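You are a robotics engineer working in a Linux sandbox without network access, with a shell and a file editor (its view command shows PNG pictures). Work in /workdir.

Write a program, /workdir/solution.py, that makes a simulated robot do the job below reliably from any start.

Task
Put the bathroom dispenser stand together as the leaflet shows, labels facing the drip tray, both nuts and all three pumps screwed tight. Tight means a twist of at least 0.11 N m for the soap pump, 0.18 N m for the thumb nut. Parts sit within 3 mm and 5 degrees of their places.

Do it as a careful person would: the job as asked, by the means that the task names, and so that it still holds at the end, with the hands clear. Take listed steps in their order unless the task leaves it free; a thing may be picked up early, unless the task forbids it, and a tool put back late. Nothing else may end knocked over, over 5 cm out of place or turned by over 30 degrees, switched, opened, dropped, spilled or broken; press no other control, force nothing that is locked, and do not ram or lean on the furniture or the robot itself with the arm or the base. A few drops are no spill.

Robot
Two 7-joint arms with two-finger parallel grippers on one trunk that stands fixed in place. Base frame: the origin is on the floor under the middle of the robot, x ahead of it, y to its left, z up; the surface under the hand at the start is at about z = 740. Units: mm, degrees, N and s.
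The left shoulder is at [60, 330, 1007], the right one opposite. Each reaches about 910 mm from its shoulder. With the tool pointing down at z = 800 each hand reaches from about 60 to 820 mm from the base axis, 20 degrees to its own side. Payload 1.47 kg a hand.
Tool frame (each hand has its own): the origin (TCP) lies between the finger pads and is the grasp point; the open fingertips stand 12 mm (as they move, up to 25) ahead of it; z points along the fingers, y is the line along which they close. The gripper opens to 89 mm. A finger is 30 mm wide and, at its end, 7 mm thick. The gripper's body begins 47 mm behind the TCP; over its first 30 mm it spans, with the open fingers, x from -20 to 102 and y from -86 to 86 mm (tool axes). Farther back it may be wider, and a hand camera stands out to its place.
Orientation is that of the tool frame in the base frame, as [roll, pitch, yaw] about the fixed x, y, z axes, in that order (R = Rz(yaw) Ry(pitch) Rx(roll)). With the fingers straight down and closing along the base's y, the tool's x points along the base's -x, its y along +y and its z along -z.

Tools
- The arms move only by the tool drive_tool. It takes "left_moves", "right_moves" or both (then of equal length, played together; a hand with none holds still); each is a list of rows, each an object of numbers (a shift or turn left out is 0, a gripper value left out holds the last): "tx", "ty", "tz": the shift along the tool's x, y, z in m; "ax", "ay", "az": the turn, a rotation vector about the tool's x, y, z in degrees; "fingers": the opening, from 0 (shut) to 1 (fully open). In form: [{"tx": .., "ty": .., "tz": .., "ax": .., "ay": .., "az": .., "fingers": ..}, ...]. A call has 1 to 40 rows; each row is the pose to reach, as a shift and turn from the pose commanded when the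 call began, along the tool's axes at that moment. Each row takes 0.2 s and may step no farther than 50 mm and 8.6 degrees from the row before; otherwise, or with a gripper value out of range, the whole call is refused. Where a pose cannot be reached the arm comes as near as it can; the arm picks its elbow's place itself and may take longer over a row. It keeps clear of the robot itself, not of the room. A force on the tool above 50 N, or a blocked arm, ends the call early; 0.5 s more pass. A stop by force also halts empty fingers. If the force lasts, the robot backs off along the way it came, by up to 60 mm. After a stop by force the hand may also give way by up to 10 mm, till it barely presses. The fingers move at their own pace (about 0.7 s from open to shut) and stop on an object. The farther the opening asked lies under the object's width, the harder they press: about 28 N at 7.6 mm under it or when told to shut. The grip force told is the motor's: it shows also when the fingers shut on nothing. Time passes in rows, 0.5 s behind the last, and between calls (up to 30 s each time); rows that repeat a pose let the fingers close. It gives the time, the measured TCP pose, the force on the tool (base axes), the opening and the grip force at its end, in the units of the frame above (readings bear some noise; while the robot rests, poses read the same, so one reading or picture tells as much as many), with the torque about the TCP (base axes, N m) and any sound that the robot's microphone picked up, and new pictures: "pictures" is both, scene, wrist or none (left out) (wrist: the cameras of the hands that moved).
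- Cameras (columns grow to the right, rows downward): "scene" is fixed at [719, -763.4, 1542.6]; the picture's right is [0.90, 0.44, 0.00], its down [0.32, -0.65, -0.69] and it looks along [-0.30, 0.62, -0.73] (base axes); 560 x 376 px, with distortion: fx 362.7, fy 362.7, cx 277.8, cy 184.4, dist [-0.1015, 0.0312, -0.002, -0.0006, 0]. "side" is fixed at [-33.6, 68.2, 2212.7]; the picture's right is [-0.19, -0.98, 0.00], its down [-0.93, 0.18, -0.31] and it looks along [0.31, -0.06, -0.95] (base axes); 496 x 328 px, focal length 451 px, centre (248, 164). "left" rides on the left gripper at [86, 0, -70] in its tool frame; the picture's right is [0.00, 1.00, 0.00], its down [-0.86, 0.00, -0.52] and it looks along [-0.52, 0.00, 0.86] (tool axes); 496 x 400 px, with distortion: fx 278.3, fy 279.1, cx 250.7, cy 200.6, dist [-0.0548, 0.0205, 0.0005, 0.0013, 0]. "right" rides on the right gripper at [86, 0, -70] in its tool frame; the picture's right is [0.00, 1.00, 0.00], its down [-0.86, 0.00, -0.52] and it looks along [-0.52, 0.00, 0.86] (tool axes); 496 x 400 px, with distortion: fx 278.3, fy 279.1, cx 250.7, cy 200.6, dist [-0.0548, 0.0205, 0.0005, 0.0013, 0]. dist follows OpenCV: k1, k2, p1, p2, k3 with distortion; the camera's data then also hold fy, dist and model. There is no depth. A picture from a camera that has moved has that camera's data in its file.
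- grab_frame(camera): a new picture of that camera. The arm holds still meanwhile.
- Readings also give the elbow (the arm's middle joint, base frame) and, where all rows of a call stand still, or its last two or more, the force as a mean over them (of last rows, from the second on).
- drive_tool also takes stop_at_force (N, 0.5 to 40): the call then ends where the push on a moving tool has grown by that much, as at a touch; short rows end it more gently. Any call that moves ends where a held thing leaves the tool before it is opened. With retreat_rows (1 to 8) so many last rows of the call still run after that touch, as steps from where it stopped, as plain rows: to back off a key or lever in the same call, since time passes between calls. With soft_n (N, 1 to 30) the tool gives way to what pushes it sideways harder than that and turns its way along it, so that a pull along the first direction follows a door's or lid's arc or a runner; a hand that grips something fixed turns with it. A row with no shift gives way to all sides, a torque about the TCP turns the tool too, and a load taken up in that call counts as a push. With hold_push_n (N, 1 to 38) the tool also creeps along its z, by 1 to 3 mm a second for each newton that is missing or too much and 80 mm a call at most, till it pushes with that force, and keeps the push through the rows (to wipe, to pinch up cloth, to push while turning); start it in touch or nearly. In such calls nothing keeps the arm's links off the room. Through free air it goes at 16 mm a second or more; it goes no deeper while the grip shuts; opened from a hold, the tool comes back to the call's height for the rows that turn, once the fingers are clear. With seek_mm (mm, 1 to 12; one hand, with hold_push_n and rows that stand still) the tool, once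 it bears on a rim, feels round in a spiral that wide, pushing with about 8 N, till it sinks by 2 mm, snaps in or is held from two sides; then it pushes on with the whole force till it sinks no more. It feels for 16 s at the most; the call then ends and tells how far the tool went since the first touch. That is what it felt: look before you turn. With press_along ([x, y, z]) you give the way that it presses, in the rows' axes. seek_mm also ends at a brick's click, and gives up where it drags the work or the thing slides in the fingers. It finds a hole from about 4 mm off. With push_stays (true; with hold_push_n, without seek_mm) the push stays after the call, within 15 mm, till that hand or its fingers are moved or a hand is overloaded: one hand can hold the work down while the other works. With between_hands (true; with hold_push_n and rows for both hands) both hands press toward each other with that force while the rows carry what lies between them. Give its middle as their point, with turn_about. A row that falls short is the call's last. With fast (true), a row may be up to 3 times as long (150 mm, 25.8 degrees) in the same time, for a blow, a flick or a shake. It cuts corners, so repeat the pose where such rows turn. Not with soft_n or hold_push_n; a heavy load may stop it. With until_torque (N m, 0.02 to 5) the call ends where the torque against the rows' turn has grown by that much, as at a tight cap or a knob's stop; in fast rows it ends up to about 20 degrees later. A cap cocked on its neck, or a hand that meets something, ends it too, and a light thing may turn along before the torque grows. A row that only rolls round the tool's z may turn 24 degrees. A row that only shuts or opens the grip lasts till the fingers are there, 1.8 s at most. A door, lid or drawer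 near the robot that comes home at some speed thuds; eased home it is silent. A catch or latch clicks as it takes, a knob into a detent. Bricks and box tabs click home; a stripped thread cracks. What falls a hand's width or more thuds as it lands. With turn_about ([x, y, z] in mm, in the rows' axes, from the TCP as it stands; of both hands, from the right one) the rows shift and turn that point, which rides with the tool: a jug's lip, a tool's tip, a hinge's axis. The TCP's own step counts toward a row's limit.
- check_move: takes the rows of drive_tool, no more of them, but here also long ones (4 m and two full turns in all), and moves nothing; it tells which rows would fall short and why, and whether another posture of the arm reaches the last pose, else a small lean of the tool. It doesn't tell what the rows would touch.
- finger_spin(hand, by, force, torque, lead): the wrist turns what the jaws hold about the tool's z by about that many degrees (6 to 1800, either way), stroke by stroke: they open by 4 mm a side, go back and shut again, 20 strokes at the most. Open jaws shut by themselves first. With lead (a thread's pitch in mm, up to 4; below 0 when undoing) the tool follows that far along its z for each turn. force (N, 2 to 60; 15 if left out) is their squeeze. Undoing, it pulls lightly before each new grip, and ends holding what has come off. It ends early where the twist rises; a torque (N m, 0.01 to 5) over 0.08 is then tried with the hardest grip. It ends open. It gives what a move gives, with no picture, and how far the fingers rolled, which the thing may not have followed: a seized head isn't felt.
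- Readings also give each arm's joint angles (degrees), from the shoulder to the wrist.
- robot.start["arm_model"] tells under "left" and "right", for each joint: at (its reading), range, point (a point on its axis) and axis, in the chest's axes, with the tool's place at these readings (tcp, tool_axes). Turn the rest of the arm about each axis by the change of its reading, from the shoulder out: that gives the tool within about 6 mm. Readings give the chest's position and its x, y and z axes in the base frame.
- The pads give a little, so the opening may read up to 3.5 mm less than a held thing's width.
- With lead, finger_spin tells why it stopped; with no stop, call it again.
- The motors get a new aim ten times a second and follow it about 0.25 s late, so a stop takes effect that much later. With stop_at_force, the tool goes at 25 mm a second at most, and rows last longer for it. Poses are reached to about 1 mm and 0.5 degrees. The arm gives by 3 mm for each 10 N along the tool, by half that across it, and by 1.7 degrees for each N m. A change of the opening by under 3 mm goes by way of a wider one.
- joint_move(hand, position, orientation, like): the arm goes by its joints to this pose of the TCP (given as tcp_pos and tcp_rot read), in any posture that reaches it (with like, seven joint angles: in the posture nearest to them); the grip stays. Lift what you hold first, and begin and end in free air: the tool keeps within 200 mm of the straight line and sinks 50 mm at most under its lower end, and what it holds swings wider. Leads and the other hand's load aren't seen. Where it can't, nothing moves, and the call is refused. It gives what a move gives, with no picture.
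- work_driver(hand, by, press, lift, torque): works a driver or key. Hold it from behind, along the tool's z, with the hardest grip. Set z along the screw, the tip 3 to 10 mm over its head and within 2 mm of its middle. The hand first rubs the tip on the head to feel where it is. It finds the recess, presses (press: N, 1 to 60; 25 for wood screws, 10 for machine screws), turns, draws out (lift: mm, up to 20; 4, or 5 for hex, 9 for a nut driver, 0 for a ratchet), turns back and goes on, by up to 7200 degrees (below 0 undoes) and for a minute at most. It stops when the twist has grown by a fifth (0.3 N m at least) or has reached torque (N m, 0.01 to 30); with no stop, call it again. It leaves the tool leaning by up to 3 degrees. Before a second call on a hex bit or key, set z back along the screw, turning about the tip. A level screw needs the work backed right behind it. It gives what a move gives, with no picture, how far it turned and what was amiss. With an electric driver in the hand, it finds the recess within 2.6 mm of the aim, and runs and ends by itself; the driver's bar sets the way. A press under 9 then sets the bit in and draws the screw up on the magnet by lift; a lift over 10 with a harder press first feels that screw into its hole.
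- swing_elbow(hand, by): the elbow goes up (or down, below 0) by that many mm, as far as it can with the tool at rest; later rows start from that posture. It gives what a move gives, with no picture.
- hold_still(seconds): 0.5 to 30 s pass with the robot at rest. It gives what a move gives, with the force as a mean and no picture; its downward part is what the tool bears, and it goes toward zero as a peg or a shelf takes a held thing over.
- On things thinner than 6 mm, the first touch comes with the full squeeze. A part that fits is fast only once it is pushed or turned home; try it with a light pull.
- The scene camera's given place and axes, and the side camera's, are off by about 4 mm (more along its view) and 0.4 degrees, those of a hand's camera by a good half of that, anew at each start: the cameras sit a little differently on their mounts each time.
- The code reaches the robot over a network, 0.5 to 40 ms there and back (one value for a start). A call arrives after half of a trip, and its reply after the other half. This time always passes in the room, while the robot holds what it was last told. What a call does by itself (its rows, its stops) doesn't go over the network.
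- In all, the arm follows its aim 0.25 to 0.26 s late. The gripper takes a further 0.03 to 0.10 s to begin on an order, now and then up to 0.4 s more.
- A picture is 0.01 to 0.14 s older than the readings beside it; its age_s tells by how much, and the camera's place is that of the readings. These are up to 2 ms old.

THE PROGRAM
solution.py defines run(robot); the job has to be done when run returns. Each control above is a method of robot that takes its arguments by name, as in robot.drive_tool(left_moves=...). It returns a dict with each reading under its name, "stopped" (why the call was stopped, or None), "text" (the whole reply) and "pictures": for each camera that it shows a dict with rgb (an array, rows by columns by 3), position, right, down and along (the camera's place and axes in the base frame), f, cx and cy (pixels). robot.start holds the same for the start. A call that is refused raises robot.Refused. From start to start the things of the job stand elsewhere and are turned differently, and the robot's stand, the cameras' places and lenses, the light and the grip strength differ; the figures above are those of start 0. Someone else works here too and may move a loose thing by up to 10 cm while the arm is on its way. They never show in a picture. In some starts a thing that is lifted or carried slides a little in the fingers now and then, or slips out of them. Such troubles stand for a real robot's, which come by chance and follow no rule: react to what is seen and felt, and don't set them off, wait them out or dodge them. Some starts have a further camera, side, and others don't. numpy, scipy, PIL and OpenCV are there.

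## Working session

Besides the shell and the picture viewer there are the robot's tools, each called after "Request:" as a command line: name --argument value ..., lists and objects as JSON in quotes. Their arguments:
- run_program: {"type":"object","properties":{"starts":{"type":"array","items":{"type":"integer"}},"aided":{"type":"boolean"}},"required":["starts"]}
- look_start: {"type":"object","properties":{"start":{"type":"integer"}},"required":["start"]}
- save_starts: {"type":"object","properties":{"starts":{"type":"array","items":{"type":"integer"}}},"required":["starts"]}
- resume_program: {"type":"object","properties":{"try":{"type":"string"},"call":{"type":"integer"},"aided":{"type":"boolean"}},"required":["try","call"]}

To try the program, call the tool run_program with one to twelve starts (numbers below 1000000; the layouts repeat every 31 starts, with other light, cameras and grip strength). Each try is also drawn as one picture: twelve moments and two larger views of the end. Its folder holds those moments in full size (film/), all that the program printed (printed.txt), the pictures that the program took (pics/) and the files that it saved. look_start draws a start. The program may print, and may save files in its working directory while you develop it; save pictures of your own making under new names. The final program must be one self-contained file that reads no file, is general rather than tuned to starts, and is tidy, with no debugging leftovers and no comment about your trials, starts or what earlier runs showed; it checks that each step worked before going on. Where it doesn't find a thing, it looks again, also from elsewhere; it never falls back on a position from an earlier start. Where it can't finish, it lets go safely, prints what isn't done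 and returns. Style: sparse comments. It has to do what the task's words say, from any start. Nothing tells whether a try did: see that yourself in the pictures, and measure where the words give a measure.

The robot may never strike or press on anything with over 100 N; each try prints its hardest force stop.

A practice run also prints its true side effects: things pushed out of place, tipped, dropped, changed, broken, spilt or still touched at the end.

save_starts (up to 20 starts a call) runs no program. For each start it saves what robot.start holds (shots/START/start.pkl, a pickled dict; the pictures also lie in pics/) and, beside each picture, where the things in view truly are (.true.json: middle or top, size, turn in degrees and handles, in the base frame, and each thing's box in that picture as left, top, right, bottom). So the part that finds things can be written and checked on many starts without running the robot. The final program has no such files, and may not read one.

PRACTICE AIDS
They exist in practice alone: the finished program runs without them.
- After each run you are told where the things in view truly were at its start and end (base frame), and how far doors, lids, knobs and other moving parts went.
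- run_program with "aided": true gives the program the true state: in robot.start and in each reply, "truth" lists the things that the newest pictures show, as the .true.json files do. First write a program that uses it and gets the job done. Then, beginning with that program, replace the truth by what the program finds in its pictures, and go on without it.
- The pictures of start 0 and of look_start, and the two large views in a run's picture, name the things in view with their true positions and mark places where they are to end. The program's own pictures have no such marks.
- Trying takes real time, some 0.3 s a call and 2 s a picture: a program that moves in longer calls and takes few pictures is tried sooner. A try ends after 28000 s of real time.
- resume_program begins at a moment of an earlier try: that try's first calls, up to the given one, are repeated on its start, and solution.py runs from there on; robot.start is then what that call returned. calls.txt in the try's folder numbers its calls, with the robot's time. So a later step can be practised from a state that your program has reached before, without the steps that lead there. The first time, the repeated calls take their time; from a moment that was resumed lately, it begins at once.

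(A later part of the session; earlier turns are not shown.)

View /workdir/view/a.png

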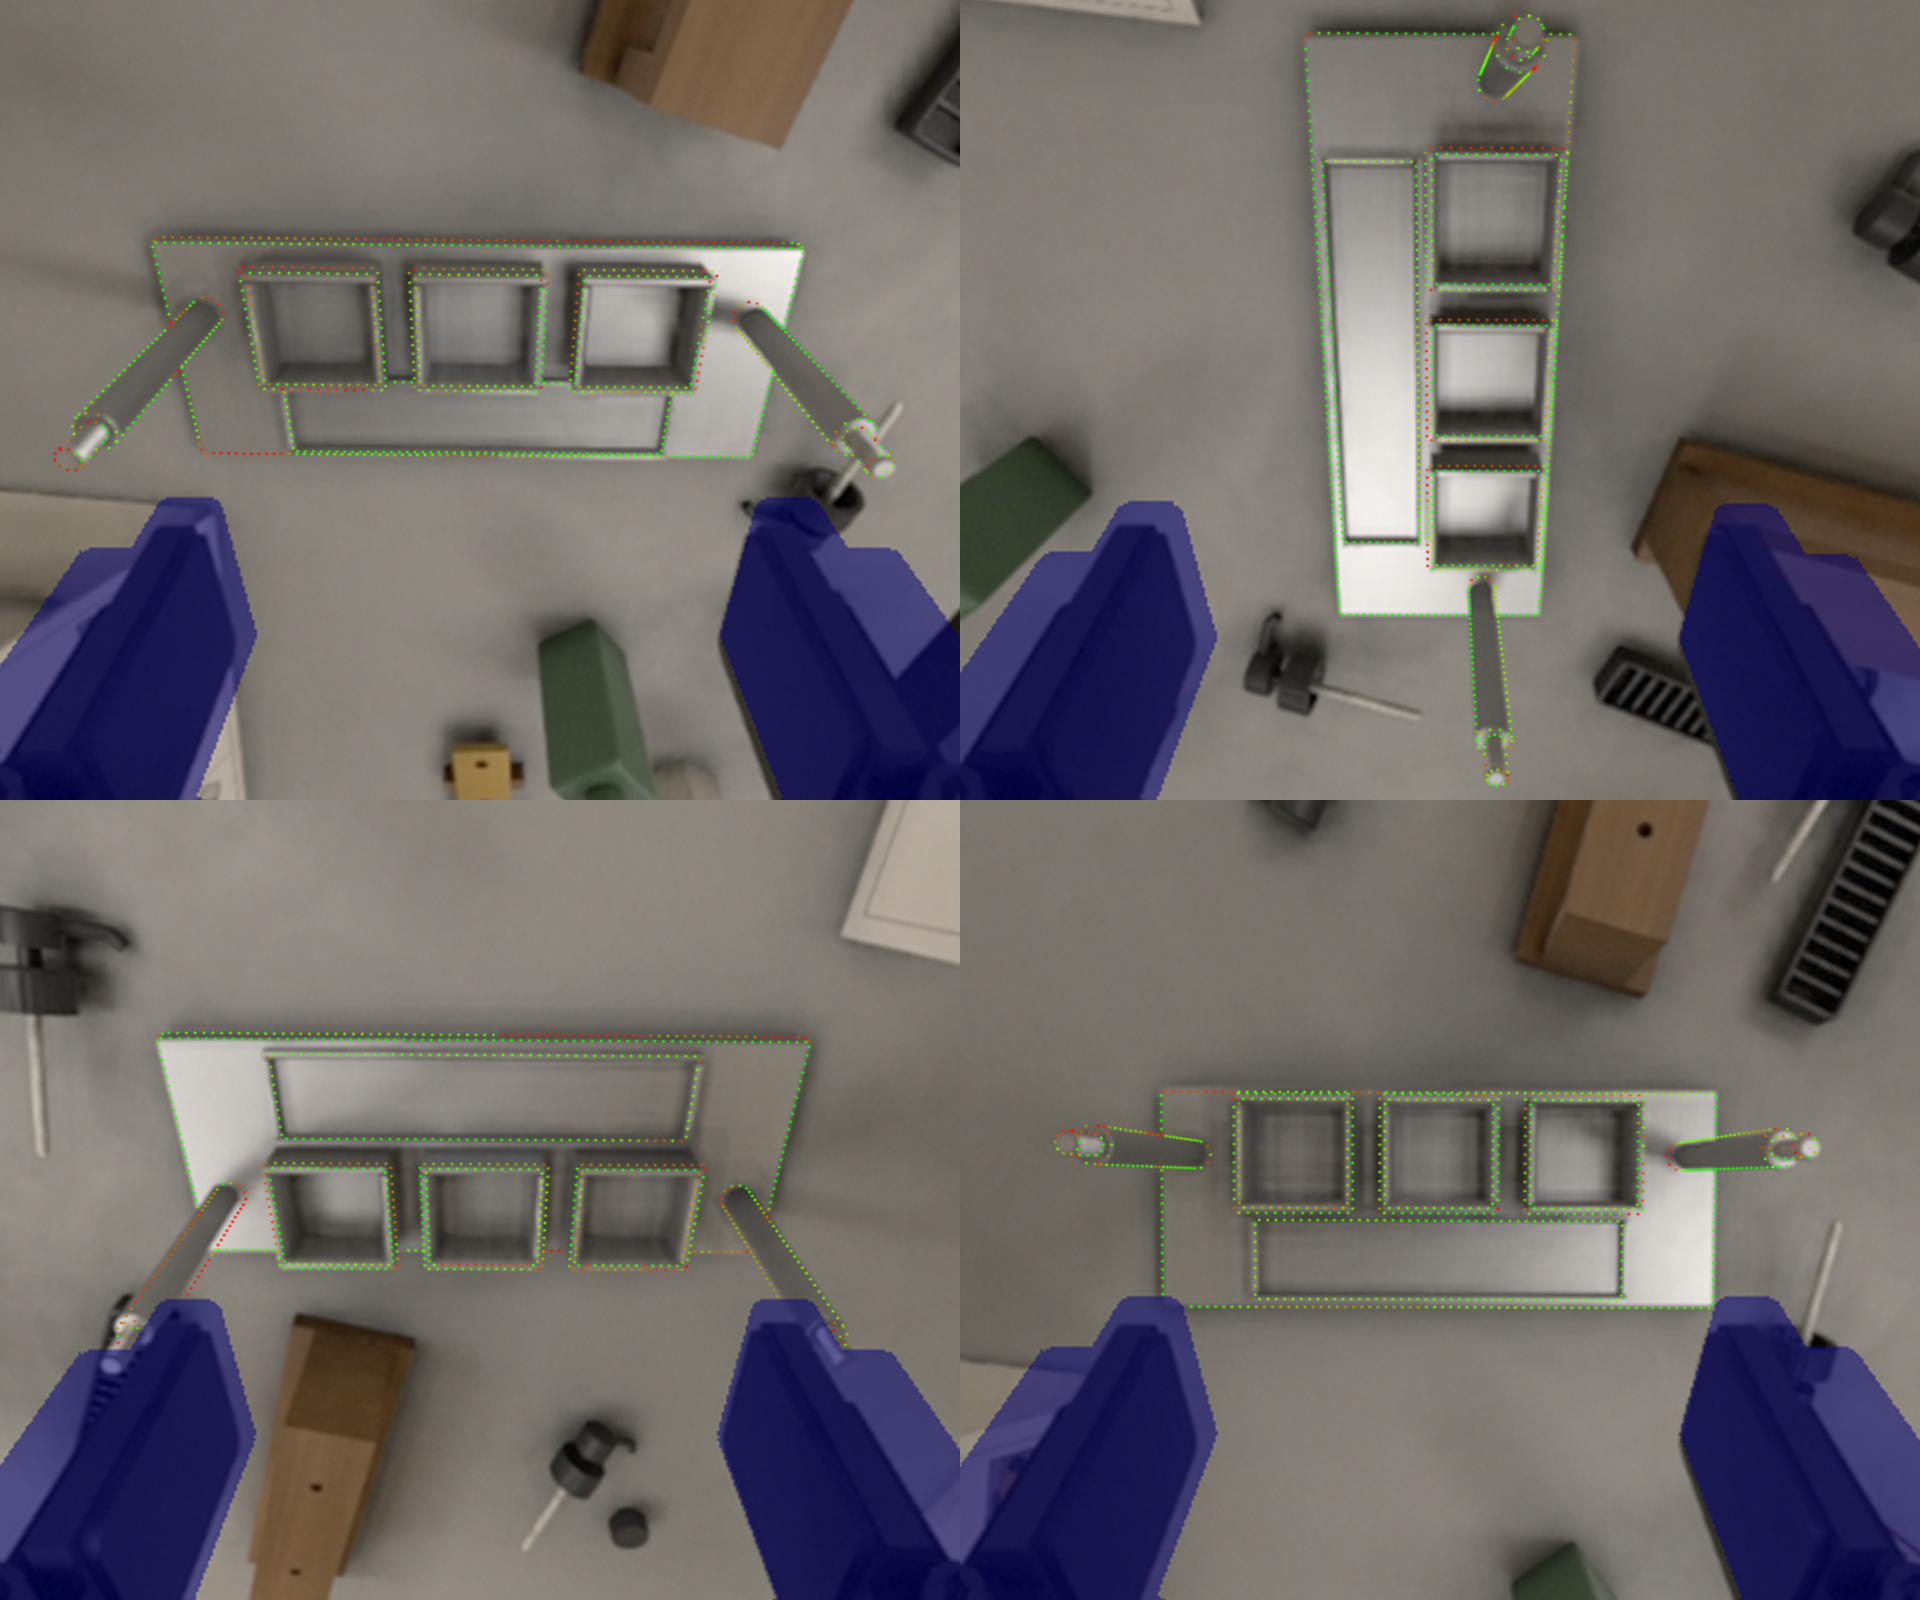

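```bash
cd /workdir; ls; ls src tools runs; cat src/p1_geometry.py src/p2_parts.py src/p3_fit.py
```

```text
pics
runs
shots
solution.py
src
start0
tools
view
runs:
002_start1
004_start0
006_start0
007_start1
007_start10
007_start15
007_start2
007_start4
007_start8

src:
e1.py
e2.py
e3.py
p1_geometry.py
p2_parts.py
p3_fit.py
x_base.py

tools:
dev.py
geo.py
lay.py
mont.py
ov.py
snaps.py
"""Assembles the bathroom dispenser stand. Units: mm, degrees, N; poses are 4 x 4 matrices."""
import itertools

import cv2
import numpy as np
from scipy import ndimage
from scipy.spatial.transform import Rotation

TABLE = 740.0
UP = np.array([0.0, 0.0, 1.0])


class Trouble(Exception):
    """A step did not work."""


# ---------------------------------------------------------------- poses

def norm(v):
    return np.linalg.norm(v, axis=-1)


def unit(v):
    v = np.asarray(v, float)
    return v / np.maximum(norm(v), 1e-9)[..., None]


def frame(axes=np.eye(3), origin=(0, 0, 0)):
    pose = np.eye(4)
    pose[:3, :3], pose[:3, 3] = axes, origin
    return pose


def shift(x=0, y=0, z=0):
    return frame(origin=(x, y, z))


def turn(x=0, y=0, z=0):
    return frame(Rotation.from_rotvec([x, y, z], degrees=True).as_matrix())


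def upright(x, y, yaw=0, z=TABLE):
    return shift(x, y, z) @ turn(z=yaw)


def inverse(pose):
    return frame(pose[:3, :3].T, -pose[:3, :3].T @ pose[:3, 3])


def apply(pose, points):
    return np.asarray(points, float) @ pose[:3, :3].T + pose[:3, 3]


def rotation_between(a, b):
    return Rotation.from_matrix(b[:3, :3] @ a[:3, :3].T).as_rotvec(degrees=True)


def yaw_of(pose):
    return np.degrees(np.arctan2(pose[1, 0], pose[0, 0]))


def angle_between(a, b):
    return np.degrees(np.arccos(np.clip(unit(a) @ unit(b), -1, 1)))


def nudged(pose, twist):
    """The pose shifted, and turned about its own origin, in base axes."""
    return frame(turn(*twist[3:])[:3, :3] @ pose[:3, :3], pose[:3, 3] + twist[:3])


def blend(a, b, part):
    return nudged(a, part * np.r_[b[:3, 3] - a[:3, 3], rotation_between(a, b)])


def aimed(z, x):
    """Axes with this z, and with x as near to the given one as can be."""
    z = unit(z)
    y = unit(np.cross(z, x))
    return np.c_[np.cross(y, z), y, z]


def lattice(*axes):
    return np.array(list(itertools.product(*axes)), float)


# ---------------------------------------------------------------- solids
# An outline is a set of rows: point, normal of the plane through eye and edge, tone.
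# The tone is -1 where the inside is darker than the outside, 1 where lighter, else 0.

NO_EDGES = np.zeros((0, 7))


def edge_rows(points, tangents, outward, eye, tone):
    normals = unit(np.cross(points - eye, tangents))
    normals *= np.where(np.sum(normals * outward, -1) < 0, -1, 1)[:, None]
    return np.c_[points, normals, np.full(len(points), tone)]


def line_rows(a, b, outward, eye, tone, gap):
    count = max(1, int(norm(b - a) / gap))
    parts = (np.arange(count)[:, None] + 0.5) / count
    return edge_rows(a + parts * (b - a), b - a, outward, eye, tone)


def circle(count):
    angles = np.arange(count) * 2 * np.pi / count
    return np.c_[np.cos(angles), np.sin(angles), np.zeros(count)]


class Box:
    def __init__(self, x, y, z, tone=0, fillet=0, edges=True):
        spans = np.array([s if np.ndim(s) else (-s, s) for s in (x, y, z)], float)
        self.mid, self.half = spans.mean(1), np.ptp(spans, axis=1) / 2
        self.tone, self.fillet, self.edges = tone, fillet, edges
        self.corners = self.mid + self.half * lattice(*[(-1, 1)] * 3)

    def distance(self, points):
        d = np.abs(points - self.mid) - self.half
        return norm(np.maximum(d, 0)) + np.minimum(d.max(-1), 0)

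    def hides(self, eye, points):
        half = self.half - min(0.4 + 0.6 * self.fillet, 0.8 * self.half.min())
        rays = points - eye + 1e-9
        a, b = (self.mid - half - eye) / rays, (self.mid + half - eye) / rays
        return np.maximum(np.minimum(a, b).max(1), 0) < np.minimum(np.maximum(a, b).min(1), 1)

    def outline(self, eye, gap):
        rows, core, axes = [NO_EDGES], self.half - self.fillet, np.eye(3)
        for k, si, sj in itertools.product(range(3 * self.edges), (-1, 1), (-1, 1)):
            ni, nj = si * axes[k - 1], sj * axes[k - 2]
            mid, along = self.mid + (ni + nj) * core, axes[k] * core
            facing = sum(n @ (eye - mid) > 0 for n in (ni, nj))
            if facing == 1 or facing == 2 and not self.fillet:
                new = line_rows(mid - along, mid + along, ni + nj, eye, self.tone * (facing == 1), gap)
                new[:, :3] += self.fillet * new[:, 3:6]
                rows.append(new)
        return np.vstack(rows)

    def skin(self, gap):
        points = lattice(*[np.linspace(-h, h, int(2 * h / gap) + 2) for h in self.half])
        return self.mid + points[np.isclose(np.abs(points), self.half).any(1)]


class Cylinder:
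    def __init__(self, radius, z, x=0, y=0, tone=0, edges=True):
        self.radius, self.mid, self.half = radius, np.array([x, y, np.mean(z)]), np.ptp(z) / 2
        self.tone, self.edges = tone, edges
        self.corners = np.vstack([self.mid + radius * circle(16) + s * self.half * UP for s in (-1, 1)])

    def distance(self, points):
        p = points - self.mid
        r, z = norm(p[..., :2]) - self.radius, np.abs(p[..., 2]) - self.half
        return np.hypot(np.maximum(r, 0), np.maximum(z, 0)) + np.minimum(np.maximum(r, z), 0)

    def hides(self, eye, points):
        o, rays = eye - self.mid, points - eye + 1e-9
        a, b = np.sum(rays[:, :2] ** 2, 1), rays[:, :2] @ o[:2]
        root = np.sqrt(np.maximum(b * b - a * (o[:2] @ o[:2] - (self.radius - 0.4) ** 2), 0))
        caps = (np.array([[-1], [1]]) * (self.half - 0.4) - o[2]) / rays[:, 2]
        enter = np.maximum(np.maximum((-b - root) / a, caps.min(0)), 0)
        return enter < np.minimum(np.minimum((-b + root) / a, caps.max(0)), 1)

    def outline(self, eye, gap):
        rows, o = [NO_EDGES], eye - self.mid
        if not self.edges:
            return NO_EDGES
        ring = circle(max(10, int(6.3 * self.radius / gap)))
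        for s in (-1, 1):
            points = self.mid + self.radius * ring + s * self.half * UP
            side, cap = ring @ o > self.radius, s * o[2] > self.half
            new = edge_rows(points, np.cross(UP, ring), ring + s * UP, eye, self.tone)
            rows.append(new[(side != cap) | (cap and not self.tone)])
            if norm(o[:2]) > self.radius:
                a = np.arctan2(o[1], o[0]) + s * np.arccos(self.radius / norm(o[:2]))
                out = np.array([np.cos(a), np.sin(a), 0])
                mid = self.mid + self.radius * out
                rows.append(line_rows(mid - self.half * UP, mid + self.half * UP, out, eye, self.tone, gap))
        return np.vstack(rows)

    def skin(self, gap):
        ring = circle(max(4, int(6.3 * self.radius / gap) + 1)) * self.radius
        levels = np.linspace(-self.half, self.half, int(2 * self.half / gap) + 2)
        return np.vstack([self.mid + ring + z * UP for z in levels])


class Ring:
    """A round edge on a face that looks up."""

    def __init__(self, radius, z, x=0, y=0, tone=0):
        self.radius, self.mid, self.tone = radius, np.array([x, y, z]), tone

    def outline(self, eye, gap):
        if eye[2] < self.mid[2]:
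            return NO_EDGES
        ring = circle(max(10, int(6.3 * self.radius / gap)))
        return edge_rows(self.mid + self.radius * ring, np.cross(UP, ring), ring, eye, self.tone)


class Patch:
    """A rectangular edge on a face; it shows from the side that u x v points to."""

    def __init__(self, mid, u, v, tone=0):
        self.mid, self.u, self.v = (np.array(a, float) for a in (mid, u, v))
        self.tone = tone

    def outline(self, eye, gap):
        if unit(np.cross(self.u, self.v)) @ unit(eye - self.mid) < 0.2:
            return NO_EDGES
        sides = [(s * a, b) for a, b in ((self.u, self.v), (self.v, self.u)) for s in (-1, 1)]
        return np.vstack([line_rows(self.mid + a - b, self.mid + a + b, a, eye, self.tone, gap) for a, b in sides])


class Thing:
    def __init__(self, name, solids, marks=(), pose=None):
        self.name, self.solids, self.marks, self.pose = name, solids, list(marks), pose
        corners = np.vstack([s.corners for s in solids])
        self.bounds = Box(*np.c_[corners.min(0), corners.max(0)])

    @property
    def middle(self):
        return apply(self.pose, self.bounds.mid)

    def distance(self, points, within=np.inf):
        local = apply(inverse(self.pose), points)
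        d = self.bounds.distance(local)
        near = d < within
        if near.any():
            d[near] = np.min([s.distance(local[near]) for s in self.solids], 0)
        return d

    def hides(self, eye, points):
        back = inverse(self.pose)
        eye, points = apply(back, eye), apply(back, points)
        hidden = self.bounds.hides(eye, points)
        if hidden.any():
            hidden[hidden] = np.any([s.hides(eye, points[hidden]) for s in self.solids], 0)
        return hidden

    def outline(self, eye, gap):
        eye = apply(inverse(self.pose), eye)
        rows = np.vstack([part.outline(eye, gap) for part in self.solids + self.marks])
        return np.c_[apply(self.pose, rows[:, :3]), rows[:, 3:6] @ self.pose[:3, :3].T, rows[:, 6]]

    def skin(self, gap):
        return np.vstack([s.skin(gap) for s in self.solids])


# ---------------------------------------------------------------- the parts
# Each stands on its own z = 0. On the stand, x runs from the first bottle to the last
# and -y points to the tray. A bottle's label and a pump's spout also look along -y.

PLATE, ROW, PITCH, POSTS, POST_TOP, STUD_TOP, TRAY_ROW = 8.0, 23.0, 70.0, 124.0, 110.0, 126.0, -30.0


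def make_stand():
    solids = [Box(142, 55, (0, PLATE)), Box(94, (TRAY_ROW - 21, TRAY_ROW + 21), (PLATE, 13), edges=False)]
    marks = [Patch((0, TRAY_ROW, 13), (93, 0, 0), (0, 20, 0))]
    for x in (-PITCH, 0, PITCH):
        solids.append(Box((x - 28.5, x + 28.5), (ROW - 28.5, ROW + 28.5), (PLATE, 29), edges=False))
        marks += [Patch((x, ROW, 29), (h, 0, 0), (0, h, 0)) for h in (26, 28.5)]
    for x in (-POSTS, POSTS):
        solids += [Cylinder(7, (PLATE, POST_TOP), x, ROW), Cylinder(4, (POST_TOP, STUD_TOP), x, ROW)]
    return Thing("stand", solids, marks)


def finger_reach(opening):
    """How far the fingertips stand ahead of the TCP."""
    return np.sqrt(55 ** 2 - (opening / 2 - 9) ** 2) - 30


def finger_hulls(opening):
    tip, y = finger_reach(opening), opening / 2
    hulls = [lattice((-15, 15), (y, y + 7), (tip - 14, tip)), lattice((-15, 15), (y, y + 14), (tip - 45, tip - 11)),
             np.vstack([lattice((-17, 17), (y, y + 21), (tip - 40, tip - 52)),
                        lattice((-17, 17), (8, 54 + 0.38 * opening), (-45,))])]
    return [hull * [1, side, 1] for hull in hulls for side in (-1, 1)]


def shut_fingers(tool):
    return Thing("fingers", [Box(15, 7, (-20, 24.3), tone=-1)], pose=tool)


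# ---------------------------------------------------------------- pictures

class View:
    """A picture without distortion. Its camera's mount error is shared, and is refined in place."""

    def __init__(self, picture, mount, tool=None, opening=0):
        self.focal = np.array([picture["f"], picture.get("fy", picture["f"])])
        self.centre = np.array([picture["cx"], picture["cy"]])
        rgb = np.asarray(picture["rgb"])
        self.size = np.array(rgb.shape[1::-1])
        matrix = np.vstack([np.c_[np.diag(self.focal), self.centre], UP])
        maps = cv2.initUndistortRectifyMap(matrix, np.array(picture.get("dist", np.zeros(5)), float), None,
                                           matrix, tuple(self.size), cv2.CV_32FC1)
        self.rgb = cv2.remap(rgb.astype(np.float32), *maps, cv2.INTER_CUBIC, borderMode=cv2.BORDER_REPLICATE)
        self.rgb = np.maximum(self.rgb, 0)
        self.log = np.log(cv2.GaussianBlur(self.rgb, (0, 0), 0.6) + 30)
        self.given = frame(aimed(picture["along"], picture["right"]), picture["position"])
        self.mount, self.tool = mount, tool
        self.free = np.zeros(rgb.shape[:2], np.float32)
        self.free[3:-3, 3:-3] = 1
        if tool is not None:
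            for hull in finger_hulls(opening):
                self.paint(self.free, apply(tool, hull), 0, grow=4)

    @property
    def pose(self):
        return self.given @ shift(*self.mount[:3]) @ turn(*self.mount[3:])

    @property
    def eye(self):
        return self.pose[:3, 3]

    def project(self, points):
        local = apply(inverse(self.pose), points)
        return local[..., :2] / np.maximum(local[..., 2:], 5) * self.focal + self.centre

    def rays(self, pixels):
        flat = (np.asarray(pixels, float) - self.centre) / self.focal
        return unit(np.concatenate([flat, np.ones_like(flat[..., :1])], -1)) @ self.pose[:3, :3].T

    def paint(self, image, corners, value, grow=0):
        hull = cv2.convexHull(np.round(self.project(corners) * 8).astype(np.int32))
        cv2.fillConvexPoly(image, hull, value, shift=3)
        if grow:
            cv2.polylines(image, [hull], True, value, 2 * grow, shift=3)

    def sees(self, points, blockers):
        seen = sample(self.free, self.project(points)) > 0.9
        for thing in blockers:
            if seen.any():
                seen[seen] = ~thing.hides(self.eye, points[seen])
        return seen


def sample(image, pixels):
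    shape = pixels.shape[:-1]
    flat = pixels.reshape(-1, 2).astype(np.float32)
    padded = np.pad(flat, ((0, 256 - len(flat) % 256), (0, 0))).reshape(-1, 256, 2)
    values = cv2.remap(image, padded, None, cv2.INTER_LINEAR).reshape(-1, *image.shape[2:])
    return values[:len(flat)].reshape(shape + image.shape[2:])


class EdgeMatch:
    """The steps in brightness or colour that lie across a thing's visible edges in one view."""

    def __init__(self, thing, view, blockers, reach, own=False):
        pose = view.pose
        eye = pose[:3, 3]
        rows = thing.outline(eye, max(1.5, 4 * norm(thing.middle - eye) / view.focal[0]))
        if own:
            rows = rows[~thing.hides(eye, rows[:, :3])]
        else:
            rows = rows[view.sees(rows[:, :3], [thing] + [b for b in blockers if b is not thing])]
        self.points, normals, tones = rows[:, :3], rows[:, 3:6], rows[:, 6:]
        local, local_normals = apply(inverse(pose), self.points), normals @ pose[:3, :3]
        across = unit(local_normals[:, :2])
        scale = (view.focal[0] / local[:, 2] / norm(local_normals[:, :2]))[:, None]
        lever = np.radians(np.cross(self.points - thing.pose[:3, 3], normals))
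        self.by_pose = scale * np.c_[normals, lever]
        self.by_mount = -scale * np.c_[local_normals, np.radians(np.cross(local, local_normals))]

        pitch = 0.7
        steps = np.arange(-reach - 2, reach + 2.01, pitch)
        pixels = view.project(self.points)[:, None] + steps[:, None] * across[:, None]
        along = across[:, None, ::-1] * [1, -1]
        profile = np.mean([sample(view.log, pixels + k * along) for k in (-1.2, 0, 1.2)], 0)
        slope = (profile[:, 2:] - profile[:, :-2]) / (2 * pitch)
        size = norm(slope) / np.sqrt(3) * (tones * slope.sum(-1) <= 0)
        before, at, after = size[:, :-2], size[:, 1:-1], size[:, 2:]
        peak = (at > before) & (at >= after)
        if not own:
            peak &= sample(view.free, pixels[:, 2:-2]) > 0.5
        self.offsets = steps[2:-2] + pitch * 0.5 * (before - after) / np.minimum(before - 2 * at + after, -1e-9) * peak
        self.strength = peak * at ** 2 / (at ** 2 + 0.04 ** 2)

    def support(self, width=1.0):
        return np.max(self.strength * np.exp(-0.5 * (self.offsets / width) ** 2), 1, initial=0)

    def pull(self, moved, width):
        misses = self.offsets - moved[:, None]
        weights = self.strength * np.exp(-0.5 * (misses / width) ** 2)
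        total = weights.sum(1)
        return (weights * self.offsets).sum(1) / (total + 1e-9), total / (total + 0.15)


def freedom(shifts, turns, axes=np.eye(3)):
    """How far a pose may be off along and about these axes, as a basis of twists."""
    return np.kron(np.eye(2), axes) * np.r_[shifts, turns]


FLAT = freedom((20, 20, 0), (0, 0, 15))
MOUNT_SPREAD = np.array([2.0, 2.0, 2.0, 0.2, 0.2, 0.2])


def fit(thing, views, blockers, basis=FLAT, widths=(4, 2, 1)):
    """Moves the thing till its edges meet those in the views; gives the part of them that is borne out."""
    total = np.zeros(basis.shape[1])
    for width in widths:
        matches = [EdgeMatch(thing, view, blockers, 2.5 * width) for view in views]
        step = np.zeros_like(total)
        for _ in range(8):
            normal, right = np.eye(len(step)), -total
            for match in matches:
                jacobian = match.by_pose @ basis
                target, weight = match.pull(jacobian @ step, width)
                weighted = jacobian.T * weight / (1 + width) ** 2
                normal, right = normal + weighted @ jacobian, right + weighted @ target
            step = np.linalg.solve(normal, right)
        thing.pose, total = nudged(thing.pose, basis @ step), total + step
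    return edge_support(thing, views, blockers)


def edge_support(thing, views, blockers):
    support = np.concatenate([EdgeMatch(thing, view, blockers, 2).support() for view in views])
    return support.sum() / (len(support) + 5)


def calibrate(things, views, blockers, fingers=(), widths=(2, 1.2, 0.8, 0.8)):
    """Refines the cameras' mounts together with the poses of things that stand on the table."""
    mounts = list({id(view.mount): view.mount for view in views}.values())
    count = 6 * (len(things) + len(mounts))
    slot = {id(item): slice(6 * i, 6 * i + 6) for i, item in enumerate(list(things) + mounts)}
    for width in widths:
        pairs = [(t, v, EdgeMatch(t, v, blockers, 2.5 * width)) for t in things for v in views]
        pairs += [(None, v, EdgeMatch(shut_fingers(v.tool), v, (), 4 * width, own=True)) for v in fingers]
        step = np.zeros(count)
        for _ in range(8):
            normal, right = np.eye(count), np.zeros(count)
            for mount in mounts:
                right[slot[id(mount)]] = -mount / MOUNT_SPREAD
            for thing, view, match in pairs:
                jacobian = np.zeros((len(match.points), count))
                jacobian[:, slot[id(view.mount)]] = match.by_mount * MOUNT_SPREAD
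                if thing:
                    jacobian[:, slot[id(thing)]] = match.by_pose @ FLAT
                target, weight = match.pull(jacobian @ step, width if thing else 1.5 * width)
                weighted = jacobian.T * weight / (1 + width) ** 2
                normal, right = normal + weighted @ jacobian, right + weighted @ target
            step = np.linalg.solve(normal, right)
        for thing in things:
            thing.pose = nudged(thing.pose, FLAT @ step[slot[id(thing)]])
        for mount in mounts:
            mount += MOUNT_SPREAD * step[slot[id(mount)]]
```

```bash
cd /workdir; cat src/x_base.py; cat src/e3.py; cat tools/dev.py tools/geo.py tools/snaps.py
```

```text
import numpy as np, cv2, pickle, time
from scipy.spatial.transform import Rotation as Rot
def unit(v): v=np.asarray(v,float); return v/np.linalg.norm(v)
def Rz(a): return Rot.from_euler('z',a,degrees=True).as_matrix()
def Ry(a): return Rot.from_euler('y',a,degrees=True).as_matrix()
def Rx(a): return Rot.from_euler('x',a,degrees=True).as_matrix()
QUIET=False
DOWN=np.diag([-1.,1,-1])
CAMP=np.array([86.,0,-70]); CAMA=unit([-0.517,0,0.856])
class Kin:
    def __init__(s,m,chest):
        s.at=np.array(m['at']); s.lim=np.array(m['range']); a=np.array(m['axis']); s.a=a/np.linalg.norm(a,axis=1,keepdims=True)
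        s.p=np.array(m['point'])+chest; s.tcp=np.array(m['tcp'])+chest; s.R=Rot.from_matrix(np.array(m['tool_axes']).T).as_matrix(); s.sg=np.sign(s.a[0,2])
    def fk(s,q):
        R=np.eye(3);t=np.zeros(3);P=[];A=[]
        for a,p,d in zip(s.a,s.p,np.radians(q-s.at)):
            P.append(R@p+t);A.append(R@a);r=Rot.from_rotvec(a*d).as_matrix();t=t+R@(p-r@p);R=R@r
        return R@s.tcp+t,R@s.R,np.array(P),np.array(A)
    def ik(s,p,R):
        d=p-R[:,2]*247-s.p[0]; az=np.degrees(np.arctan2(d[1],d[0])); best=None
        for q7 in (0,120,-120):
            q=np.array([az*s.sg,10,0,100,0,70,q7],float)
            for i in range(60):
                x,Rq,P,A=s.fk(q); e=np.r_[(p-x)/300,Rot.from_matrix(R@Rq.T).as_rotvec()]
                J=np.r_[np.cross(A,x-P).T/300,A.T]; Ji=J.T@np.linalg.inv(J@J.T+1e-4*np.eye(6))
                n=np.zeros(7); n[2]=-np.radians(q[2])*.5*(i<45)
                dq=Ji@e+(np.eye(7)-Ji@J)@n; dq*=min(1,.4/max(1e-9,abs(dq).max()))
                q=q+np.degrees(dq); q[6]=(q[6]+180)%360-180; q[:6]=np.clip(q[:6],s.lim[:6,0]+2,s.lim[:6,1]-2)
            if np.linalg.norm(e)<2e-3: return q
        return None
class X:
    def __init__(s,robot):
        s.r=robot; s.last=dict(robot.start); s.n=0
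        s.k={h:Kin(robot.start['arm_model'][h],np.array([0,0,1007.])) for h in('left','right')} if 'arm_model' in robot.start else None
    def pose(s,h):
        return np.array(s.last[h+'_tcp_pos'],float),Rot.from_euler('xyz',s.last[h+'_tcp_rot'],degrees=True).as_matrix()
    def call(s,name,**k):
        o=getattr(s.r,name)(**k); s.last.update(o); return o
    def rep(s,h,what,p,R,o):
        p1,R1=s.pose(h); L=s.last
        if QUIET: return
        print(f"{L['time_s']:.1f}",h,what,np.round(p,1),'err',(p1-p).round(1),Rot.from_matrix(R1@R.T).as_rotvec(degrees=True).round(1),o['stopped'],'q',np.round(L[h+'_joint angles']).astype(int),'F',L[h+'_ft_force'],L[h+'_torque'],'w',L[h+'_grip_width'],L[h+'_gripper_force'],s.extra(o))
    def extra(s,o):
        return [l for l in o['text'].split('\n') if not l.startswith(('time_s','left_','right_','chest','left joints','right joints'))]
    def jm(s,h,p,R):
        p=np.array(p,float); q=s.k[h].ik(p,R)
        if q is None: print('NO IK',p); return None
        try: o=s.call('joint_move',hand=h,position=p.tolist(),orientation=Rot.from_matrix(R).as_euler('xyz',degrees=True).tolist(),like=q.tolist())
        except s.r.Refused as e: print('REFUSED',p,q.round(),e); return None
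        s.rep(h,f'jm {q.round().astype(int)}',p,R,o); return o
    def rows(s,h,rows,**k):
        o=s.call('drive_tool',**{h+'_moves':rows},**k); s.rep(h,'rows',*s.pose(h),o); return o
    def grip(s,h,w,n=1): return s.rows(h,[{'fingers':w/89}]*n)
    def go(s,h,p=None,R=None,f=None,step=45,**k):
        p0,R0=s.pose(h)
        p=p0 if p is None else np.array(p,float); R=R0 if R is None else R
        d=R0.T@(p-p0); w=Rot.from_matrix(R0.T@R).as_rotvec(degrees=True)
        n=int(max(np.linalg.norm(d)/step,np.linalg.norm(w)/8,0))+1
        rows=[]
        for i in range(1,n+1):
            t=i/n; r=dict(zip(('tx','ty','tz','ax','ay','az'),map(float,[*(d*t/1000),*(w*t)])))
            if f is not None: r['fingers']=f/89
            rows.append(r)
        o=s.call('drive_tool',**{h+'_moves':rows},**k); s.rep(h,'go',p,R,o)
        return o
    def snap(s,c,tag=''):
        o=s.call('grab_frame',camera=c); P=o['pictures'][c]
        pickle.dump((P,{k:v for k,v in s.last.items() if k not in('pictures',)}),open(f'snap_{s.n:03d}_{c}{tag}.pkl','wb')); print('snap',s.n,c); s.n+=1
        return P
    def truth(s,name=None):
        T=[t for t in s.last.get('truth',[]) if name is None or name in t['name']]
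        for t in T: print('   T',t['name'],t['centre'],t['yaw'],t['tilt'],t['foot_top_z'],{k:v for k,v in t.items() if k not in('name','centre','yaw','tilt','foot_top_z','size')})
        return T
    def look(s,h,target,dist,yaw,elev,tag=''):
        R=Rz(yaw)@Ry(-(90-elev-31.1))@DOWN
        p=np.array(target)-dist*(R@CAMA)-R@CAMP
        if s.jm(h,p,R): return s.snap(h,tag)
def run(robot):
    x=X(robot)
    x.call('drive_tool',left_moves=[{'fingers':0}],right_moves=[{'fingers':0}])
    x.jm('left',[300,560,1150],Rz(220)@DOWN)
    for h,s in(('right',-1),('left',1)):
        for cx,cy in((480,130),(720,130),(720,430),(480,450)):
            x.look(h,[cx,cy*s,740],425,180,90)
        x.jm(h,[300,560*s,1150],Rz(180+40*s)@DOWN)
        if h=='right': pass
    x.snap('scene')
import sys,os,glob,pickle,json,time
import numpy as np, cv2
_src=''.join(open(f).read() for f in sorted(glob.glob('/workdir/src/p[0-9]*.py')))
open('/tmp/_lib.py','w').write(_src)
exec(compile(_src,'/tmp/_lib.py','exec'))
def snapf(d,i): return pickle.load(open(glob.glob(f'{d}/snap_{i:03d}_*.pkl')[0],'rb'))+(glob.glob(f'{d}/snap_{i:03d}_*.pkl')[0].split('_')[-1][:-4],)
def toolpose(L,h): return frame(Rotation.from_euler('xyz',L[h+'_tcp_rot'],degrees=True).as_matrix(),L[h+'_tcp_pos'])
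def loadviews(d,idx,mounts=None):
    mounts=mounts if mounts is not None else {}
    out=[]
    for i in idx:
        P,L,c=snapf(d,i); m=mounts.setdefault(c,np.zeros(6))
        v=View(P,m,toolpose(L,c),L[c+'_grip_width']) if c in('left','right') else View(P,m)
        v.cam=c; v.L=L; out.append(v)
    return out
def draw(view,things,s=2,blockers=None,crop=None,mask=False,own=False):
    im=np.clip((view.rgb[...,::-1]/255.)**0.7*280,0,255).astype(np.uint8)
    if mask: im[view.free<.5]=im[view.free<.5]//2+np.array([60,0,0],np.uint8)
    im=cv2.resize(im,None,fx=s,fy=s,interpolation=cv2.INTER_CUBIC)
    for t in things:
        m=EdgeMatch(t,view,things if blockers is None else blockers,2,own=own)
        for p,q in zip(view.project(m.points),m.support()):
            cv2.circle(im,tuple(np.round(((p+.5)*s-.5)*8).astype(int)),6,(0,int(255*min(1,q*2)),int(255*(1-q))),-1,cv2.LINE_AA,3)
    if crop is not None:
        c=(view.project(crop[0])*s).astype(int); h=crop[1]
        im=cv2.getRectSubPix(im,(2*h,2*crop[-1]),tuple(map(float,c)))
    return im
def montage(ims,cols,out):
    H=max(i.shape[0] for i in ims);W=max(i.shape[1] for i in ims)
    ims=[np.pad(i,((0,H-i.shape[0]),(0,W-i.shape[1]),(0,0))) for i in ims]
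    while len(ims)%cols: ims.append(ims[0]*0)
    cv2.imwrite(out,np.vstack([np.hstack(ims[i:i+cols]) for i in range(0,len(ims),cols)]))
np.set_printoptions(suppress=True,linewidth=180,precision=2)
import numpy as np, cv2
def K(p): return np.array([[p['f'],0,p['cx']],[0,p.get('fy',p['f']),p['cy']],[0,0,1.]])
def D(p): return np.array(p.get('dist',[0]*5),float)
def Rc(p): return np.array([p['right'],p['down'],p['along']],float)
def ray(p,uv):
    n=cv2.undistortPoints(np.array(uv,float).reshape(-1,1,2),K(p),D(p)).reshape(-1,2)
    d=np.c_[n,np.ones(len(n))]@Rc(p); return d/np.linalg.norm(d,axis=1,keepdims=True)
def onz(p,uv,z):
    d=ray(p,uv); o=np.array(p['position'],float); return o+d*((z-o[2])/d[:,2:3])
def proj(p,X):
    X=(np.array(X,float).reshape(-1,3)-p['position'])@Rc(p).T
    return cv2.projectPoints(X,np.zeros(3),np.zeros(3),K(p),D(p))[0].reshape(-1,2)
def tri(obs):
    A=np.zeros((3,3));b=np.zeros(3)
    for p,uv in obs:
        d=ray(p,uv)[0]; M=np.eye(3)-np.outer(d,d); A+=M; b+=M@np.array(p['position'])
    return np.linalg.solve(A,b)
import pickle,glob
def snap(d,i): return pickle.load(open(glob.glob(f'{d}/snap_{i:03d}_*.pkl')[0],'rb'))
def rect(p,o,u,v,ur,vr,s=4,gain=1.3,grid=10):
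    U,V=np.meshgrid(np.arange(ur[0],ur[1],1/s),np.arange(vr[1],vr[0],-1/s))
    X=np.array(o)+U[...,None]*np.array(u)+V[...,None]*np.array(v)
    uv=proj(p,X.reshape(-1,3)).reshape(*U.shape,2).astype(np.float32)
    im=cv2.remap(cv2.cvtColor(p['rgb'],cv2.COLOR_RGB2BGR),uv[...,0],uv[...,1],cv2.INTER_CUBIC)
    im=np.clip((im/255.)**0.8*255*gain,0,255).astype(np.uint8)
    for a in range(int(np.ceil(ur[0]/grid))*grid,int(ur[1]),grid):
        x=int(round((a-ur[0])*s)); cv2.putText(im,str(a),(x-8,10),0,0.3,(0,0,255),1)
        for b in range(int(np.ceil(vr[0]/grid))*grid,int(vr[1]),grid):
            y=int(round((vr[1]-b)*s)); cv2.circle(im,(x,y),1,(0,0,255),-1)
    for b in range(int(np.ceil(vr[0]/grid))*grid,int(vr[1]),grid):
        cv2.putText(im,str(b),(0,int((vr[1]-b)*s)+3),0,0.3,(0,0,255),1)
    return im
import pickle,numpy as np,cv2,sys,glob
# usage: snaps.py dir out cols scale rot i j k...
d,out,cols,sc,rot=sys.argv[1],sys.argv[2],int(sys.argv[3]),float(sys.argv[4]),int(sys.argv[5])
ims=[]
for i in sys.argv[6:]:
    P,_=pickle.load(open(glob.glob(f'{d}/snap_{int(i):03d}_*.pkl')[0],'rb'))
    im=cv2.cvtColor(P['rgb'],cv2.COLOR_RGB2BGR)
    im=np.clip((im/255.)**0.7*255*1.1,0,255).astype(np.uint8)
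    if rot: im=im[::-1,::-1]
    im=cv2.resize(im,None,fx=sc,fy=sc,interpolation=cv2.INTER_CUBIC)
    cv2.putText(im,str(i),(5,20),0,0.7,(0,255,255),2); ims.append(im)
H=max(i.shape[0] for i in ims);W=max(i.shape[1] for i in ims)
ims=[np.pad(i,((0,H-i.shape[0]),(0,W-i.shape[1]),(0,0))) for i in ims]
while len(ims)%cols: ims.append(ims[0]*0)
cv2.imwrite(out,np.vstack([np.hstack(ims[i:i+cols]) for i in range(0,len(ims),cols)]))
```

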